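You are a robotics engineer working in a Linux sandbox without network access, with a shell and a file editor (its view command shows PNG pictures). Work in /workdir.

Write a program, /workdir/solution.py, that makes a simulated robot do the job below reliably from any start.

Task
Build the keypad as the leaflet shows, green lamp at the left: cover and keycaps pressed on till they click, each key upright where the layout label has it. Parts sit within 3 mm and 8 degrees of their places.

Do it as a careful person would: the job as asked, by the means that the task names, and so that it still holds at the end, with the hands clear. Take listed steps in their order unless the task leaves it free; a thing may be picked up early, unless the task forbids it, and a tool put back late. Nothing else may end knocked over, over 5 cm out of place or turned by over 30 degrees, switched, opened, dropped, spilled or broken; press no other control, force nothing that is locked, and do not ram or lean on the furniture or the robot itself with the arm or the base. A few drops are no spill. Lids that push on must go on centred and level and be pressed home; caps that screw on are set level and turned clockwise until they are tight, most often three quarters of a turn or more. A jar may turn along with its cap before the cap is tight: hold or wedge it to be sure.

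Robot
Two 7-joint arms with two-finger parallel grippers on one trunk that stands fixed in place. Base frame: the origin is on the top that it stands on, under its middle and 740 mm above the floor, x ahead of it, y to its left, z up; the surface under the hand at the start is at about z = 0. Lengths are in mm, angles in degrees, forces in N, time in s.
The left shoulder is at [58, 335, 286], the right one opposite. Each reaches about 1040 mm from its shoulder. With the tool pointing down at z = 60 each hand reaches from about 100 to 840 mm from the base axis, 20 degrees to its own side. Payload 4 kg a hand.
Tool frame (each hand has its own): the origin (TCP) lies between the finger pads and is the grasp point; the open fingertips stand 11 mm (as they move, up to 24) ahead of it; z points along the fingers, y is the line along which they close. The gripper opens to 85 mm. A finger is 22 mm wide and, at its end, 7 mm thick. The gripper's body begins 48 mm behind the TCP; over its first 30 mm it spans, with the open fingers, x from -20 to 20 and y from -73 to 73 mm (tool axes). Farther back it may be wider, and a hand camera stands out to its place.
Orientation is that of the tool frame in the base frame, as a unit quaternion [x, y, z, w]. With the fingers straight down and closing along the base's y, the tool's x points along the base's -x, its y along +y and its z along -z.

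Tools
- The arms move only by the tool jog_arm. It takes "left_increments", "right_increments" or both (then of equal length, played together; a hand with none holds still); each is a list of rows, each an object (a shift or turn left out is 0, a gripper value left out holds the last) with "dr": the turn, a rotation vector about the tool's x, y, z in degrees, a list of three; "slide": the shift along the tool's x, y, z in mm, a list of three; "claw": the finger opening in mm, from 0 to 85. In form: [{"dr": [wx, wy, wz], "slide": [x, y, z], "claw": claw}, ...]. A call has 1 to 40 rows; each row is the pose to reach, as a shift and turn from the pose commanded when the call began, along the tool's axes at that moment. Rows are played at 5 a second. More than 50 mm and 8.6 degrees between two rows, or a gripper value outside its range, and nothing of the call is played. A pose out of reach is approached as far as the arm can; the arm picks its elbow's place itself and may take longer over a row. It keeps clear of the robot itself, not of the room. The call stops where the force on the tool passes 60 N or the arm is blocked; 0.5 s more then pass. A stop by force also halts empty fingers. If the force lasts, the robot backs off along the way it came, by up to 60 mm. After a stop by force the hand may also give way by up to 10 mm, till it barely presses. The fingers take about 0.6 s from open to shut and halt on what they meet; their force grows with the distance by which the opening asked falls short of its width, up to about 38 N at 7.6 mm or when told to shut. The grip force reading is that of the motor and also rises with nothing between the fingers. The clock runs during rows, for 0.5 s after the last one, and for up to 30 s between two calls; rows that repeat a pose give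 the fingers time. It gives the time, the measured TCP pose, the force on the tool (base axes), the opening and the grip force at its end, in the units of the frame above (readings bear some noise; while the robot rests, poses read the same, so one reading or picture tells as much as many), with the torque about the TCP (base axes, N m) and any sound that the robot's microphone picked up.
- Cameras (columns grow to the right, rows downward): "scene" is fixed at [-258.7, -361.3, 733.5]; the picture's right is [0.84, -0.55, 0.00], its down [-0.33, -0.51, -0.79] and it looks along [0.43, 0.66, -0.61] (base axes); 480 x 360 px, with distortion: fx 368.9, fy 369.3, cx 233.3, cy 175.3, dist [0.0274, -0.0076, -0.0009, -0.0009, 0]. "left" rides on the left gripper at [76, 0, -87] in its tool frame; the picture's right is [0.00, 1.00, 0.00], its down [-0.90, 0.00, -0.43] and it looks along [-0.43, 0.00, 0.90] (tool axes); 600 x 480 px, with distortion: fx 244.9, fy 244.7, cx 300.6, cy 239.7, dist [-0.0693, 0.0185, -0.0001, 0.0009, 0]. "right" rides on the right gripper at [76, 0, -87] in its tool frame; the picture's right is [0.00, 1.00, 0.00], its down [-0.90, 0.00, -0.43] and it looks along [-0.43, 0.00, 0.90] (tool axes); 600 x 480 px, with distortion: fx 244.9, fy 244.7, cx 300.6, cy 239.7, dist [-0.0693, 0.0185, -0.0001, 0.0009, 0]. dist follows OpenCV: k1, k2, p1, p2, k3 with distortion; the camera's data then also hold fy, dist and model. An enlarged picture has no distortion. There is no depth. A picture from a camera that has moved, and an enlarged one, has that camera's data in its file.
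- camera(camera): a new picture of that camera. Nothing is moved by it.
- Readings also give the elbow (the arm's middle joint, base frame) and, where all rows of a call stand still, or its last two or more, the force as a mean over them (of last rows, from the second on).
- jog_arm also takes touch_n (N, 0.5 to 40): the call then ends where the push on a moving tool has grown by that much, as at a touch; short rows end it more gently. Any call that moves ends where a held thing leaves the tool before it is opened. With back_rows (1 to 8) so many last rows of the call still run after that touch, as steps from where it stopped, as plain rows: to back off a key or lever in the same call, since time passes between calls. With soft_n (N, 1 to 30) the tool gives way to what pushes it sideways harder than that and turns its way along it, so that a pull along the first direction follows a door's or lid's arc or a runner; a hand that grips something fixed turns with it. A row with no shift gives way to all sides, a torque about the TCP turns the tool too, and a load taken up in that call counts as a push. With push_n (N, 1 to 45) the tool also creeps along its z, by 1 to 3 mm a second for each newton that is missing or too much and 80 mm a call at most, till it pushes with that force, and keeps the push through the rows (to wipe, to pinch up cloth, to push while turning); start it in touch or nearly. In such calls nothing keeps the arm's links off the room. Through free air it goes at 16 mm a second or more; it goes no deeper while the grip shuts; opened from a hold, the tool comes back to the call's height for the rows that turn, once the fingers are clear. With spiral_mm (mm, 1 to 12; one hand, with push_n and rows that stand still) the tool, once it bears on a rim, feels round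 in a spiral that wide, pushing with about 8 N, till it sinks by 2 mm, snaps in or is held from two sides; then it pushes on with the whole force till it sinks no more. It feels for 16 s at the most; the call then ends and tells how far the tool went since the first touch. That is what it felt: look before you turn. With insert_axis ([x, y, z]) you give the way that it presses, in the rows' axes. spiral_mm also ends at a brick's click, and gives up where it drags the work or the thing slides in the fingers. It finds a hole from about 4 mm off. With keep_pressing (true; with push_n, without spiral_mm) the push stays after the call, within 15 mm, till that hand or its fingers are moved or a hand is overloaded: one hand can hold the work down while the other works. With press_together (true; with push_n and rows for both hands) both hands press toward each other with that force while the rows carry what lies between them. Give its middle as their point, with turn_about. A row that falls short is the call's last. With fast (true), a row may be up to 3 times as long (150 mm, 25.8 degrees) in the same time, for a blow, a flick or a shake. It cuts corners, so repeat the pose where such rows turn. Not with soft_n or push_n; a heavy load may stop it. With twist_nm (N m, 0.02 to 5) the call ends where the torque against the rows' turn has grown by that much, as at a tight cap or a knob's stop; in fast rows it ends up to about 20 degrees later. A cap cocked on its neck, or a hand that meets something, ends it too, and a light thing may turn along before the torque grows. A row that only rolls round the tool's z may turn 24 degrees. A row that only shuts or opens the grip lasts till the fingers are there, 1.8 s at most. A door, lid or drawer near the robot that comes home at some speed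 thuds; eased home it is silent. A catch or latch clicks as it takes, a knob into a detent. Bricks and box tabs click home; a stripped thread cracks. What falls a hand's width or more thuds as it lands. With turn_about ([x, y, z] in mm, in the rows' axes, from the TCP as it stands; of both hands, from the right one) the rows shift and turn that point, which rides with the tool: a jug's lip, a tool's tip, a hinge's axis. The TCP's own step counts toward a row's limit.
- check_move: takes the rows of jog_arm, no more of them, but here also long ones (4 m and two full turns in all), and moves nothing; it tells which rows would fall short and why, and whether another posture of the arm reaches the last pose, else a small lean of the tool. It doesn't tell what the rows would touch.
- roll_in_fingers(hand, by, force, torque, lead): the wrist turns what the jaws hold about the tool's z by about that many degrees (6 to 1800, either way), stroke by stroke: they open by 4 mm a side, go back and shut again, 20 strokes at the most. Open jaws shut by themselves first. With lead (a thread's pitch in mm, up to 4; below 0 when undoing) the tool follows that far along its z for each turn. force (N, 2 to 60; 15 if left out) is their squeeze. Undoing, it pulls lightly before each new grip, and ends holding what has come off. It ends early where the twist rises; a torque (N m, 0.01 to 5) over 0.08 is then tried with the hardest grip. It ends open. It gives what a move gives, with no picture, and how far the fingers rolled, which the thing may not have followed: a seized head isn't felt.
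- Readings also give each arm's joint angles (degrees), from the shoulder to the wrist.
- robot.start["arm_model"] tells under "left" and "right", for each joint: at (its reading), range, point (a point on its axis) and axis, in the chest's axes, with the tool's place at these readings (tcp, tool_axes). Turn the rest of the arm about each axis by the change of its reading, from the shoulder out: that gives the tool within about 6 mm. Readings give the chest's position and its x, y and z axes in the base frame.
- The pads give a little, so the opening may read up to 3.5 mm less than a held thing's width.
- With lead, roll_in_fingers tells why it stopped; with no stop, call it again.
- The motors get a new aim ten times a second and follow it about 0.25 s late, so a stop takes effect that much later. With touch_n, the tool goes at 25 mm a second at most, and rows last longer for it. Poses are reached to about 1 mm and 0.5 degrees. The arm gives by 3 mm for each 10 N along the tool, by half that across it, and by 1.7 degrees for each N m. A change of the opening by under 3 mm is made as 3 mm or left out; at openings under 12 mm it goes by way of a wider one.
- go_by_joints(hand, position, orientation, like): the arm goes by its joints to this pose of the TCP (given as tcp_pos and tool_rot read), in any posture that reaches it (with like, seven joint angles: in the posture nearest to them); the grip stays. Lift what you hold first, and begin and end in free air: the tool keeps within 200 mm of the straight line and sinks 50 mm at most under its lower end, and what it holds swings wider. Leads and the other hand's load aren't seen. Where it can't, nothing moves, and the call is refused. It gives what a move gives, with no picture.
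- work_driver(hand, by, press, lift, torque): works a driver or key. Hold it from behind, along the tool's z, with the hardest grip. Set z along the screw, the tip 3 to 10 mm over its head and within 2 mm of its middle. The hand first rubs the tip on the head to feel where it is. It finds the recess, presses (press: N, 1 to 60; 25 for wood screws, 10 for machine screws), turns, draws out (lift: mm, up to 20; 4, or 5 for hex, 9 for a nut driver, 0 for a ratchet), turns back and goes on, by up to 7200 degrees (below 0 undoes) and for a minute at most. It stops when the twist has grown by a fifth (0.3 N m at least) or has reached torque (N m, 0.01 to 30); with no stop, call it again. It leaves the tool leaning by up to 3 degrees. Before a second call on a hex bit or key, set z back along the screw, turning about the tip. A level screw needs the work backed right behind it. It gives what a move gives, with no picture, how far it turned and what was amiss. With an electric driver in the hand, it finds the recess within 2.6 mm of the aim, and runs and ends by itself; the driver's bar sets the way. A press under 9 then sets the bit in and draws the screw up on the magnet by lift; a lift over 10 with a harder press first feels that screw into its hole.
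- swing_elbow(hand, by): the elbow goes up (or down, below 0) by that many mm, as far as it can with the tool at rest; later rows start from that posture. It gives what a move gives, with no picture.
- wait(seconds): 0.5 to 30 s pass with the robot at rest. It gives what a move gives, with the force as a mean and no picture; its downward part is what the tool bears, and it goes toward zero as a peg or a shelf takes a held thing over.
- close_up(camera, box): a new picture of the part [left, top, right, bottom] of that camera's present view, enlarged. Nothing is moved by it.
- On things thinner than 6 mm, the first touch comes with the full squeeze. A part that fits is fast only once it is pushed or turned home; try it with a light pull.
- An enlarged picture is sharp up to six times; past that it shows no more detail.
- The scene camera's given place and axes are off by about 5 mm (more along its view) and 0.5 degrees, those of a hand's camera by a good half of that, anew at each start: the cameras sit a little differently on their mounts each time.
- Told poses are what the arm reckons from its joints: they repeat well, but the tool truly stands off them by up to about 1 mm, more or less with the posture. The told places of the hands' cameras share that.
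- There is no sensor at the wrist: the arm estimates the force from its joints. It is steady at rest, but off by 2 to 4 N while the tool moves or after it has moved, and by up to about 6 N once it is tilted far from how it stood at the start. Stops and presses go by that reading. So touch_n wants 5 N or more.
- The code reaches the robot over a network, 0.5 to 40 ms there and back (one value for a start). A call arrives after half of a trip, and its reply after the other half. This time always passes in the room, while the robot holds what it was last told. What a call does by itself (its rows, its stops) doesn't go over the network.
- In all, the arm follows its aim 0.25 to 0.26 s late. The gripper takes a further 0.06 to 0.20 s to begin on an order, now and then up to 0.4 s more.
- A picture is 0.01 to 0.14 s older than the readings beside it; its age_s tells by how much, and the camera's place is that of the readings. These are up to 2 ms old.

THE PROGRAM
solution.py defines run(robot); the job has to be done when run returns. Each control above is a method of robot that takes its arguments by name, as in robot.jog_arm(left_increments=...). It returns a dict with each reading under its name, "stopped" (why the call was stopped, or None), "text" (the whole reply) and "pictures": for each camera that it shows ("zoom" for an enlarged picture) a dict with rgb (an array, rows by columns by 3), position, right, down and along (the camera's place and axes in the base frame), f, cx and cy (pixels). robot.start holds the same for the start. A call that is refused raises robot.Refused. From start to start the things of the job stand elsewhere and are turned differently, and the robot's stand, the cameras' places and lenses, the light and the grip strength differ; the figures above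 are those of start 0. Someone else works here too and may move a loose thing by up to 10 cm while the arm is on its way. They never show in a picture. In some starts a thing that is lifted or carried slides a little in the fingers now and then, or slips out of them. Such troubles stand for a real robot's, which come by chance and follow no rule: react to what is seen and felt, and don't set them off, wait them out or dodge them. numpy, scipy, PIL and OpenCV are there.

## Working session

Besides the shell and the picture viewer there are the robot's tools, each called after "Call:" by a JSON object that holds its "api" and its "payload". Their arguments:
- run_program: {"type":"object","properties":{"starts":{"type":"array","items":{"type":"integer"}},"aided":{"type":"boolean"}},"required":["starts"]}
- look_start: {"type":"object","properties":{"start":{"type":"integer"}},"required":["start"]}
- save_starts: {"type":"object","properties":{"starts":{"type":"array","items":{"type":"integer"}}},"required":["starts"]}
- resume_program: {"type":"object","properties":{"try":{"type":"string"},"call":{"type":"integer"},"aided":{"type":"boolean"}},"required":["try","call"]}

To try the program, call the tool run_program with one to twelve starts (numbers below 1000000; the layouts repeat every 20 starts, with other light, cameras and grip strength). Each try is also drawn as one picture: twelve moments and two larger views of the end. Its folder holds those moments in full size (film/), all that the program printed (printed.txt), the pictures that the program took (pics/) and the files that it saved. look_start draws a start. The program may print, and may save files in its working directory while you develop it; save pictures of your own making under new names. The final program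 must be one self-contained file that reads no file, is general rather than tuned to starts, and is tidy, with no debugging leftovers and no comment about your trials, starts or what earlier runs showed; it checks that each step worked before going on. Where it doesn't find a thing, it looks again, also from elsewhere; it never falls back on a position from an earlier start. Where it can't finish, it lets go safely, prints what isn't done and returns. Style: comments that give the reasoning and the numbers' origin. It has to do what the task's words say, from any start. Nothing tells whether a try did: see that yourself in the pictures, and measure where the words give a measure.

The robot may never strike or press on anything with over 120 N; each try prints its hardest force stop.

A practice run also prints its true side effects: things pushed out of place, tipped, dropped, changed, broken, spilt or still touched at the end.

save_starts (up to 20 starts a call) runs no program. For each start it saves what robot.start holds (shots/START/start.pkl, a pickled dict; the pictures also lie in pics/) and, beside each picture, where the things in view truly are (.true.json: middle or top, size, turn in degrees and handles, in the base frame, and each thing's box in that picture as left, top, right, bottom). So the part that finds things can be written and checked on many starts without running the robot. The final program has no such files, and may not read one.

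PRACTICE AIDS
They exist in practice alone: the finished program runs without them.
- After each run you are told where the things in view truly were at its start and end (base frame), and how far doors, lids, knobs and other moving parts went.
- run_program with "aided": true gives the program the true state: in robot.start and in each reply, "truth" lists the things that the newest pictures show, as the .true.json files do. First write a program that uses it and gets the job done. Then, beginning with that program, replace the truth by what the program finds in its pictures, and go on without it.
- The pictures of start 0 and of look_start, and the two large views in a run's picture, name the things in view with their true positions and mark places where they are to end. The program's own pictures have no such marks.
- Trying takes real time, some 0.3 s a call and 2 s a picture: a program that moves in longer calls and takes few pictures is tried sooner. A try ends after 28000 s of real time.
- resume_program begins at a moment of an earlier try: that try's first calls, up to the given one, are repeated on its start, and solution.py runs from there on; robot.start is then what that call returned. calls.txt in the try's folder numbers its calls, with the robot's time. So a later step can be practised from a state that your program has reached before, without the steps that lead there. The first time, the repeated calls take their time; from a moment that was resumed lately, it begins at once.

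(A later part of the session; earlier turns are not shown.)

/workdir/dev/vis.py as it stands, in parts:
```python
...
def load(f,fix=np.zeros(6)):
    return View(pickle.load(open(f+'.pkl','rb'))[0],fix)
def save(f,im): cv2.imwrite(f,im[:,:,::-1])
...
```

Call:
{"api": "resume_program", "payload": {"try": "runs/020_start0", "call": 120, "aided": true}}

```text
start 0: the program ran to its end; ended at 197 s after 43 calls; force stops 0; side effects: none; picture: runs/025_start0/film.png
truly, at the start (base frame, mm): keypad back plate middle [38.0, 636.0, 7.0], turned 105.0 degrees; keypad circuit sheet middle [382.0, 630.0, 28.0], turned -91.0 degrees; rubber dome sheet middle [300.0, 634.0, 31.0], turned -89.0 degrees; keypad cover middle [384.0, 339.0, 8.0], turned -89.0 degrees; keycap middle [263.0, -65.0, 12.0], turned -99.0 degrees; keycap middle [216.0, -59.0, 12.0], turned -93.0 degrees; keycap middle [314.0, -71.0, 12.0], turned -96.0 degrees; keycap middle [229.0, 44.0, 12.0], turned -101.0 degrees; keycap middle [361.0, -80.0, 12.0], turned -96.0 degrees; keycap middle [326.0, 26.0, 12.0], turned -93.0 degrees; keycap middle [319.0, -23.0, 12.0], turned -95.0 degrees; keycap middle [222.0, -6.0, 12.0], turned -99.0 degrees; keycap middle [285.0, 86.0, 12.0], turned -94.0 degrees; keycap middle [383.0, 71.0, 12.0], turned -95.0 degrees; keycap middle [272.0, -15.0, 12.0], turned -102.0 degrees; keycap middle [237.0, 92.0, 12.0], turned -98.0 degrees
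truly, at the end (base frame, mm): keypad back plate middle [275.0, 331.0, 19.0], turned -90.0 degrees; keypad cover middle [275.0, 337.0, 28.0], turned -90.0 degrees; keycap middle [263.0, -65.0, 12.0], turned -99.0 degrees; keycap middle [216.0, -59.0, 12.0], turned -93.0 degrees; keycap middle [314.0, -71.0, 12.0], turned -96.0 degrees; keycap middle [229.0, 44.0, 12.0], turned -101.0 degrees; keycap middle [361.0, -80.0, 12.0], turned -96.0 degrees; keycap middle [326.0, 26.0, 12.0], turned -93.0 degrees; keycap middle [319.0, -23.0, 12.0], turned -95.0 degrees; keycap middle [222.0, -6.0, 12.0], turned -99.0 degrees; keycap middle [285.0, 86.0, 12.0], turned -94.0 degrees; keycap middle [383.0, 71.0, 12.0], turned -95.0 degrees; keycap middle [272.0, -15.0, 12.0], turned -102.0 degrees; keycap middle [237.0, 92.0, 12.0], turned -98.0 degrees; keycap middle [376.0, 21.0, 12.0], turned -105.0 degrees; keycap middle [276.0, 33.0, 12.0], turned -93.0 degrees
touch [272.8, 338.2, 57.4] [0.0, -0.5, 4.5] None stopped in
7 [272.9, 338.5, 55.3] [-2.5, -0.9, 20.7] snap 
12 [273.0, 338.4, 55.1] [-3.8, -0.9, 34.9] None 
-5 [272.6, 338.6, 61.6] [-0.8, -0.8, 0.5] None 
touch [271.8, 337.8, 56.0] [-2.2, -1.5, 3.9] None stopped in
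7 [271.9, 337.9, 55.5] [-4.2, -1.1, 25.0] None 
12 [272.0, 337.9, 55.3] [-5.5, -0.9, 37.5] None 
6 [272.1, 337.9, 55.6] [-3.9, -1.0, 22.4] None 
0 [272.1, 338.0, 55.9] [-2.2, -1.3, 3.8] None 
-5 [272.1, 338.2, 60.4] [-1.4, -0.6, 0.1] None 
touch [276.3, 337.5, 56.1] [-1.3, -1.3, 3.6] None stopped in
7 [276.5, 337.3, 55.3] [-3.5, -1.1, 24.7] None 
12 [276.5, 337.3, 55.2] [-4.4, -1.0, 37.0] None 
-5 [275.5, 338.1, 60.6] [-0.9, -0.9, 0.6] None 
touch [272.0, 419.1, 55.9] [-0.3, -0.4, 5.2] None stopped in
7 [272.0, 419.2, 55.5] [-2.7, -0.6, 25.6] None 
12 [272.0, 419.1, 55.3] [-4.3, -0.5, 37.6] None 
6 [272.0, 419.2, 55.5] [-2.5, -0.2, 23.0] None 
0 [272.1, 419.1, 55.8] [-0.5, 0.0, 5.6] None 
-5 [271.8, 418.9, 60.7] [-1.4, -0.1, 1.5] None 
touch [272.6, 255.9, 56.1] [-0.8, -0.9, 4.3] None stopped in
7 [272.6, 255.7, 55.4] [-3.1, 0.6, 25.3] None 
12 [272.7, 255.6, 55.3] [-4.3, 1.1, 37.8] None 
6 [272.7, 255.7, 55.5] [-1.7, -0.4, 22.5] None 
0 [272.5, 255.9, 55.8] [-1.0, -0.2, 4.3] None 
-5 [272.2, 255.8, 60.9] [-0.5, -0.7, 0.3] None 
    [('plate', [275.0, 331.0, 19.0], 0), ('cover', [275.0, 337.0, 28.0], 0)]
```

```bash
cd /workdir && cat tmp/t4.py | head -70; cat tmp/t5.py | head -60; python3 - <<'E'
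import json,pickle,numpy as np,glob
from PIL import Image
W=Image.new('RGB',(5*384,4*288))
for s in range(20):
    W.paste(Image.open(f'shots/{s}/pics/000_scene.png').resize((384,288)),((s%5)*384,(s//5)*288))
    st=pickle.load(open(f'shots/{s}/start.pkl','rb'))
    T={}
    for f in glob.glob(f'shots/{s}/pics/*.true.json'):
        j=json.load(open(f))
        for t in j['things']: T[(t['name'],tuple(t['centre']))]=t
    o=[f"{k[0].split()[-2][:4] if 'cover' not in k[0] else 'cov'}({k[1][0]:.0f},{k[1][1]:.0f},{t['yaw']:.0f})" for k,t in T.items() if k[0]!='keycap']
    K=np.array([k[1] for k in T if k[0]=='keycap'])
    print(s,np.round(st['left_tcp_pos']),np.round(st['right_tcp_pos']),*o,len(K),K[:,:2].min(0) if len(K) else '',K[:,:2].max(0) if len(K) else '')
W.save('tmp/v.png')
E
```

```text
import sys; sys.path.insert(0,'dev')
from vis import *
par=pickle.load(open('tmp/par2.pkl','rb'))
fix=np.array([par['f%d'%i] for i in range(6)])
A=grid(load('runs/008_start0/j1',fix).top([274.98-78,337.7,11.53],(228,56),0.125),0.125,10)
B=grid(load('runs/008_start0/t1',fix).top([300,5,18.6],(228,200),0.25),0.25,50)
C=grid(load('runs/008_start0/s1',fix).top([296,-19,18.6],(45.6*1.5,75),0.075),0.075,5)
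save('tmp/v2.png',np.vstack([A,np.hstack([B,C[:800,:912]])]))
import sys; sys.path.insert(0,'dev')
from vis import *
from scipy.optimize import minimize
par=pickle.load(open('tmp/par2.pkl','rb'))
fix=np.array([par['f%d'%i] for i in range(6)])
lab=load('runs/002_start0/a1',fix); tray=load('runs/008_start0/t1',fix)
K={'1':(68,-37),'2':(62,-84),'3':(75,13),'4':(-39,-71),'5':(83,61),'F1':(-22,26),'CLR':(27,19),'ESC':(10,-78),'6':(-81,-15),'7':(-67,83),'8':(19,-28),'9':(-88,-63),'0':(-16,76),'F2':(-29,-24),'DEL':(33,72),'OK':(-71,35)}
h=7.75
g=np.mgrid[-4.0:6.6:0.3,-6.6:6.7:0.3]; Y,X=g[0].ravel(),g[1].ravel()
def samp(v,P):
    uv=v.project(P); return map_coordinates(v.rgb.astype(float).mean(2),[uv[:,1],uv[:,0]],order=1)
for i,(n,(u,w)) in enumerate(K.items()):
    def model(p,v):
        pose=np.array([p['x'],p['y'],18.6,p['a']])
        return [(rect(-p['h'],p['h'],-p['h'],p['h'],0,step=1),pose)]
    x0=dict(x=300+w,y=5-u,a=-96,h=7.75,**{k:par[k] for k in par if k[0]=='f'})
    p,_,_=fit([tray],model,x0,['x','y','a','h'],reaches=(1.5,1,0.6),verbose=False)
    A=samp(tray,np.c_[X,Y,0*X]@Rz(p['a']).T+[p['x'],p['y'],18.6])
    c=np.array([274.98+(-65.66,-90.32)[i//8],337.7-(i%8-3.5)*27,11.53])
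    f=lambda q:-np.corrcoef(A,samp(lab,np.c_[(X-q[2])/q[0],(Y-q[3])/q[1],0*X]@Rz(-90).T+c))[0,1]
    r=minimize(f,[0.68,0.68,0,0.5],method='Nelder-Mead',options=dict(initial_simplex=np.array([0.68,0.68,0,0.5])+np.vstack([np.zeros(4),np.diag([.03,.03,.3,.3])])))
    yy=np.arange(-7,-4,0.05); pr=samp(tray,np.c_[0*yy,yy,0*yy]@Rz(p['a']).T+[p['x'],p['y'],18.6]); d=np.abs(pr-pr[0]); d=np.maximum(d-d.max()/3,0)
    print(n,'%.1f %.1f %.1f h %.2f'%(p['x'],p['y'],p['a'],p['h']),r.x,'%.2f'%-r.fun,'bar %.2f'%((d*yy).sum()/d.sum()))
def tri(obs):
    A=np.zeros((3,3));b=np.zeros(3)
    for v,uv in obs:
        d=v.rays([uv])[0]; d/=np.linalg.norm(d); M=np.eye(3)-np.outer(d,d); A+=M;b+=M@v.p
    return np.linalg.solve(A,b)
a=load('runs/004_start0/a0',fix); s=pickle.load(open('shots/0/start.pkl','rb')); l=View(s['pictures']['left'],fix)
print('leaflet foot',a.plane([(600-62,480-452),(600-411,480-441)],0), l.plane([(306,189)],0))
print('top left',tri([(a,(600-93,480-209)),(l,(316,422))]))
b=load('runs/002_start0/a2',fix); print('top right',tri([(a,(600-394,480-207)),(b,(183,386))]))
import json
ims=[]
for i in range(20):
    s=pickle.load(open(f'shots/{i}/start.pkl','rb')); T={t['name']:t for c in ('scene','left','right') for t in json.load(open(f'shots/{i}/pics/000_{c}.true.json'))['things']}
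    d=T['rubber dome sheet']['centre']; v=View(s['pictures']['left'],np.array([0,0,0,0,0,0.]))
    ims.append(grid(v.top(np.array([d[0]-25+110,d[1]-296,0]),(600,280),1.6),1.6,50))
save('tmp/v.png',np.vstack([np.hstack(ims[k:k+4]) for k in range(0,20,4)]))
0 [424. 622. 308.] [376.   6. 317.] back(38,636,105) circ(382,630,-91) dome(300,634,-89) cov(384,339,-89) 12 [216. -80.] [383.  92.]
1 [522. 451. 287.] [375. -20. 311.] back(131,572,-147) circ(432,530,-91) dome(350,534,-89) cov(422,268,-93) 12 [ 237. -145.] [398.  21.]
2 [546. 370. 290.] [ 433. -154.  295.] circ(432,480,-91) dome(350,484,-89) cov(431,154,-97) 13 [ 140. -197.] [302. -30.]
3 [406. 478. 318.] [376.  -8. 312.] back(173,596,-65) circ(437,583,-94) dome(350,584,-89) cov(438,273,-93) 12 [216. -90.] [383.  82.]
4 [508. 510. 312.] [374.  39. 335.] back(138,585,153) circ(442,585,-93) dome(350,584,-89) cov(439,361,-83) 12 [ 153. -127.] [318.  43.]
5 [542. -44. 282.] [ 435. -614.  272.] back(139,93,-86) circ(430,280,-89) dome(350,285,-89) cov(429,-9,-92) 12 [ 170. -400.] [ 345. -221.]
6 [450. 628. 278.] [372.  61. 253.] back(148,652,175) circ(432,680,-91) dome(350,684,-89) cov(425,340,-93) 12 [150. -18.] [301. 139.]
7 [376.  -3. 274.] [ 413. -634.  240.] back(56,166,-164) circ(382,230,-91) dome(300,234,-89) cov(391,-66,-90) 12 [ 171. -422.] [ 321. -267.]
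8 [392. 489. 304.] [374.  44. 292.] back(11,683,68) circ(382,830,-91) dome(300,834,-89) cov(386,538,-86) 12 [191. 130.] [358. 301.]
9 [416. 627. 267.] [375.  31. 315.] back(39,657,96) circ(379,835,-90) dome(300,834,-89) cov(387,543,-81) 12 [200. 175.] [353. 333.]
10 [438. 570. 242.] [373.  46. 309.] back(92,601,72) circ(432,631,-89) dome(350,634,-89) cov(426,338,-90) 12 [148. -46.] [328. 138.]
11 [454. 592. 293.] [376.  22. 270.] circ(432,630,-91) dome(350,634,-89) cov(442,340,-96) 13 [207. -71.] [397. 122.]
12 [472. 518. 249.] [375.  33. 300.] back(144,544,153) circ(432,580,-91) dome(350,584,-89) cov(432,371,-87) 12 [ 169. -113.] [321.  43.]
13 [374. -38. 276.] [ 420. -445.  296.] circ(432,380,-91) dome(350,384,-89) cov(435,73,-93) 13 [ 223. -317.] [ 394. -142.]
14 [440. 447. 340.] [375.  25. 246.] back(116,573,-133) circ(382,530,-91) dome(300,534,-89) cov(386,321,-109) 12 [ 105. -126.] [258.  32.]
15 [460. 544. 341.] [374.  35. 287.] back(89,547,20) circ(432,580,-91) dome(350,584,-89) cov(432,374,-72) 12 [ 187. -105.] [358.  70.]
16 [540. -64. 291.] [ 507. -578.  256.] circ(432,80,-91) dome(350,85,-89) cov(439,-219,-87) 13 [ 172. -593.] [ 348. -413.]
17 [475. 550. 295.] [376.   8. 310.] back(123,646,-101) circ(432,680,-91) dome(350,684,-89) cov(441,368,-89) 12 [226. -22.] [417. 172.]
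18 [408. 632. 281.] [374.  43. 289.] back(70,626,-116) circ(432,680,-91) dome(350,684,-89) cov(431,390,-88) 12 [153. -14.] [342. 178.]
19 [377. 264. 345.] [ 447. -108.  319.] back(236,504,-55) circ(432,530,-91) dome(350,534,-89) cov(442,264,96) 12 [ 197. -163.] [350.  -4.]
```

View /workdir/tmp/v.png

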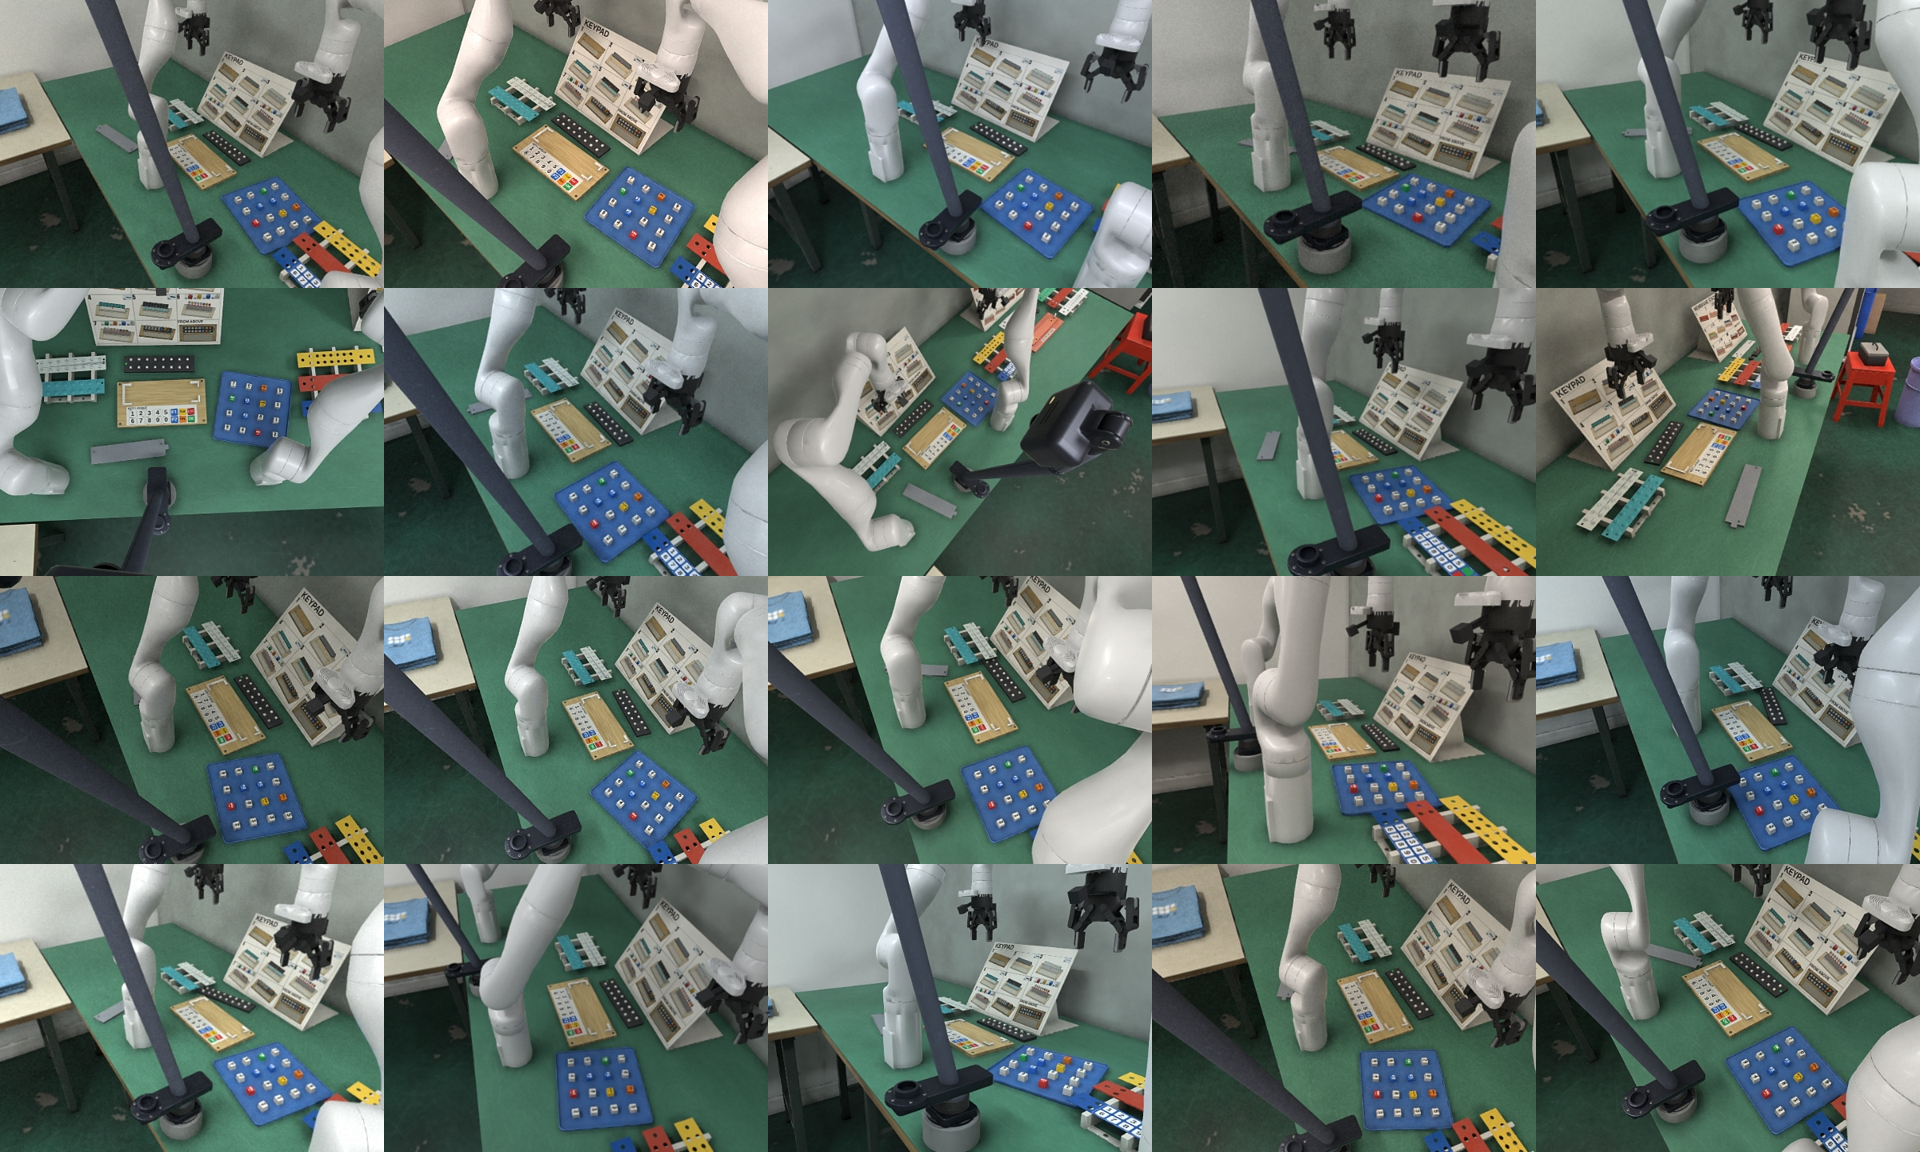

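```bash
cd /workdir && ls -la . dev tmp runs | head -120 && cat dev/base.py
```

```text
.:
total 40
drwxr-xr-x  8 agent agent 4096 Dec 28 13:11 .
drwxr-xr-x 22 root  root  4096 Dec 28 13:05 ..
drwxr-xr-x  2 agent agent 4096 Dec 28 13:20 dev
drwxr-xr-x  2 agent agent 4096 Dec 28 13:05 pics
drwxr-xr-x 26 agent agent 4096 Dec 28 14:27 runs
drwxr-xr-x 22 agent agent 4096 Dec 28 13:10 shots
-rw-r--r--  1 agent agent 4323 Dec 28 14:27 solution.py
drwxr-xr-x  3 agent agent 4096 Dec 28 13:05 start0
drwxr-xr-x  2 agent agent 4096 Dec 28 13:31 tmp

dev:
total 24
drwxr-xr-x 2 agent agent 4096 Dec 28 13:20 .
drwxr-xr-x 8 agent agent 4096 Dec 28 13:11 ..
-rw-r--r-- 1 agent agent 3599 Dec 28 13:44 base.py
-rw-r--r-- 1 agent agent  604 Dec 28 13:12 mont.py
-rw-r--r-- 1 agent agent 6429 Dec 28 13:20 vis.py

runs:
total 104
drwxr-xr-x 26 agent agent 4096 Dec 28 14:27 .
drwxr-xr-x  8 agent agent 4096 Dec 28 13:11 ..
drwxr-xr-x  4 agent agent 4096 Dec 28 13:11 002_start0
drwxr-xr-x  4 agent agent 4096 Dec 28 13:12 003_start0
drwxr-xr-x  4 agent agent 4096 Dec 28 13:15 004_start0
drwxr-xr-x  4 agent agent 4096 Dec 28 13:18 005_start0
drwxr-xr-x  4 agent agent 4096 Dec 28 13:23 006_start0
drwxr-xr-x  4 agent agent 4096 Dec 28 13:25 007_start0
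drwxr-xr-x  4 agent agent 4096 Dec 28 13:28 008_start0
drwxr-xr-x  4 agent agent 4096 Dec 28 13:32 009_start0
drwxr-xr-x  4 agent agent 4096 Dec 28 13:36 010_start0
drwxr-xr-x  4 agent agent 4096 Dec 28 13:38 011_start0
drwxr-xr-x  4 agent agent 4096 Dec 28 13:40 012_start0
drwxr-xr-x  4 agent agent 4096 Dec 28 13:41 013_start0
drwxr-xr-x  4 agent agent 4096 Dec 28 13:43 014_start0
drwxr-xr-x  3 agent agent 4096 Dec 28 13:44 015_start0
drwxr-xr-x  4 agent agent 4096 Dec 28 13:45 016_start0
drwxr-xr-x  4 agent agent 4096 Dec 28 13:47 017_start0
drwxr-xr-x  4 agent agent 4096 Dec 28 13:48 018_start0
drwxr-xr-x  4 agent agent 4096 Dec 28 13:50 019_start0
drwxr-xr-x  4 agent agent 4096 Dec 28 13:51 020_start0
drwxr-xr-x  4 agent agent 4096 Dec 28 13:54 021_start0
drwxr-xr-x  4 agent agent 4096 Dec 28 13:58 022_start0
drwxr-xr-x  3 agent agent 4096 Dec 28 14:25 023_start0
drwxr-xr-x  4 agent agent 4096 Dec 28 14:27 024_start0
drwxr-xr-x  4 agent agent 4096 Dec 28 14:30 025_start0

tmp:
total 17464
drwxr-xr-x 2 agent agent    4096 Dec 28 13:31 .
drwxr-xr-x 8 agent agent    4096 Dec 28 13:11 ..
-rw-r--r-- 1 agent agent    1273 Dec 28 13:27 col.py
-rw-r--r-- 1 agent agent 1741871 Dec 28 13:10 h0.png
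-rw-r--r-- 1 agent agent 1846966 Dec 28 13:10 h10.png
-rw-r--r-- 1 agent agent 1783837 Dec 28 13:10 h15.png
-rw-r--r-- 1 agent agent 1788941 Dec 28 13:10 h5.png
-rw-r--r-- 1 agent agent     602 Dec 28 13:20 par.pkl
-rw-r--r-- 1 agent agent     602 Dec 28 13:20 par2.pkl
-rw-r--r-- 1 agent agent 1570562 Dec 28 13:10 sc0.png
-rw-r--r-- 1 agent agent 1470781 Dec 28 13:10 sc12.png
-rw-r--r-- 1 agent agent  565192 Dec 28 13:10 sc18.png
-rw-r--r-- 1 agent agent 1588511 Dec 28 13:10 sc6.png
-rw-r--r-- 1 agent agent    1185 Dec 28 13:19 t.py
-rw-r--r-- 1 agent agent     823 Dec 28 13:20 t2.py
-rw-r--r-- 1 agent agent    2087 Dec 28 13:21 t3.py
-rw-r--r-- 1 agent agent     466 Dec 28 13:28 t4.py
-rw-r--r-- 1 agent agent    2702 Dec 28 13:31 t5.py
-rw-r--r-- 1 agent agent 3395407 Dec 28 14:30 v.png
-rw-r--r-- 1 agent agent 2072843 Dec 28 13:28 v2.png
import numpy as np, cv2, pickle
from scipy.spatial.transform import Rotation as Rot
np.set_printoptions(suppress=True,precision=2,linewidth=200)
DOWN = np.array([[-1.,0,0],[0,1,0],[0,0,-1]])
def Rz(a): return Rot.from_euler('z',a,degrees=True).as_matrix()
def Ry(a): return Rot.from_euler('y',a,degrees=True).as_matrix()
def Rx(a): return Rot.from_euler('x',a,degrees=True).as_matrix()
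def ori(a): return Rz(a[0])@DOWN@Ry(a[1])
def tip(w): return np.interp(w,[0,18,30,49,56,70,85],[24.2,24.3,23.5,21.3,19.8,16.3,10.8])
class Arm:
    def __init__(s,robot,h):
        s.r=robot; s.h=h; s.last=robot.start
        s.p,s.R=s.pose(); s.a=np.array([0.,0.])
        s.a[0]=np.degrees(np.arctan2(-s.R[1,0],-s.R[0,0]))
    def pose(s):
        return np.array(s.last[s.h+'_tcp_pos'],float),Rot.from_quat(s.last[s.h+'_tool_rot']).as_matrix()
    def go(s,p=None,yaw=None,pitch=None,claw=None,step=45,hold=0,z=None,**kw):
        h=s.h
        p=s.p.copy() if p is None else np.array(p,float)
        if z is not None: p[2]=z
        a=np.array([s.a[0] if yaw is None else yaw,s.a[1] if pitch is None else pitch],float)
        n=int(max(1,np.ceil(np.linalg.norm(p-s.p)/step),np.ceil(np.linalg.norm(a-s.a)/8)))
        way=[(s.p+(p-s.p)*(i+1)/n,s.a+(a-s.a)*(i+1)/n) for i in range(n)]
        way+=way[-1:]*hold
        for k in range(0,len(way),40):
            rows=[{'slide':(s.R.T@(q-s.p)).tolist(),'dr':Rot.from_matrix(s.R.T@ori(b)).as_rotvec(degrees=True).tolist()} for q,b in way[k:k+40]]
            if claw is not None:
                for r in rows: r['claw']=claw
            s.last=s.r.jog_arm(**{h+'_increments':rows},**kw)
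            s.p,s.a=way[k:k+40][-1]; s.R=ori(s.a)
            if s.last['stopped'] or 'push_n' in kw:
                s.p=s.pose()[0]; break
        s.pr('go %s %s'%(p,a))
        return s.last
    def pr(s,tag):
        q,Q=s.pose(); h=s.h
        extra=[l for l in s.last['text'].split('\n') if not l.startswith(('left','right','chest','time','stopped'))]
        print(h[0],tag,'->',q,'aerr',Rot.from_matrix(Q@s.R.T).as_rotvec(degrees=True),'F',s.last[h+'_force'],'M',s.last[h+'_moment'],'w',s.last[h+'_width'],s.last[h+'_grasp_force'],'t',s.last['time'],(s.last['stopped'] or '')[:70],extra or '')
    def snap(s,name,at=None,w=None):
        h=s.h
        if at is None: r=s.r.camera(camera=h); pic=r['pictures'][h]
        else:
            q,Q=s.pose(); c=dict(position=q+Q@[76,0,-87.],right=Q@[0,1.,0],down=Q@[-.9026,0,-.4305],along=Q@[-.4305,0,.9026],f=245,cx=300,cy=240,dist=[-.07,.018,0,0,0])
            r=s.r.close_up(camera=h,box=zbox(c,at,w)); pic=r['pictures']['zoom']
        cv2.imwrite(name+'.png',pic['rgb'][:,:,::-1])
        pickle.dump((pic,r.get('truth'),{k:v for k,v in s.last.items() if k!='pictures'}),open(name+'.pkl','wb'))
        return r
def project(pic,P):
    P=np.atleast_2d(np.array(P,float))-pic['position']
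    x=P@pic['right']/(P@pic['along']); y=P@pic['down']/(P@pic['along'])
    k1,k2,p1,p2,k3=pic.get('dist',np.zeros(5))
    r2=x*x+y*y; g=1+k1*r2+k2*r2*r2+k3*r2**3
    xd=x*g+2*p1*x*y+p2*(r2+2*x*x); yd=y*g+p1*(r2+2*y*y)+2*p2*x*y
    return np.c_[pic['cx']+pic['f']*xd,pic['cy']+pic.get('fy',pic['f'])*yd]
def zbox(pic,P,w):
    u,v=project(pic,P)[0]
    h=w*0.8
    u=np.clip(u,w/2,600-w/2); v=np.clip(v,h/2,480-h/2)
    return [int(u-w/2),int(v-h/2),int(u+w/2),int(v+h/2)]
def look_at(P,yaw,pitch,dist):
    """TCP such that camera's ray 12 deg above its axis hits P at dist"""
    R=ori([yaw,pitch]); a=np.radians(25.5-14)
    d=R@np.array([-np.sin(a),0,np.cos(a)])
    return np.array(P,float)-d*dist-R@np.array([76,0,-87.])
```

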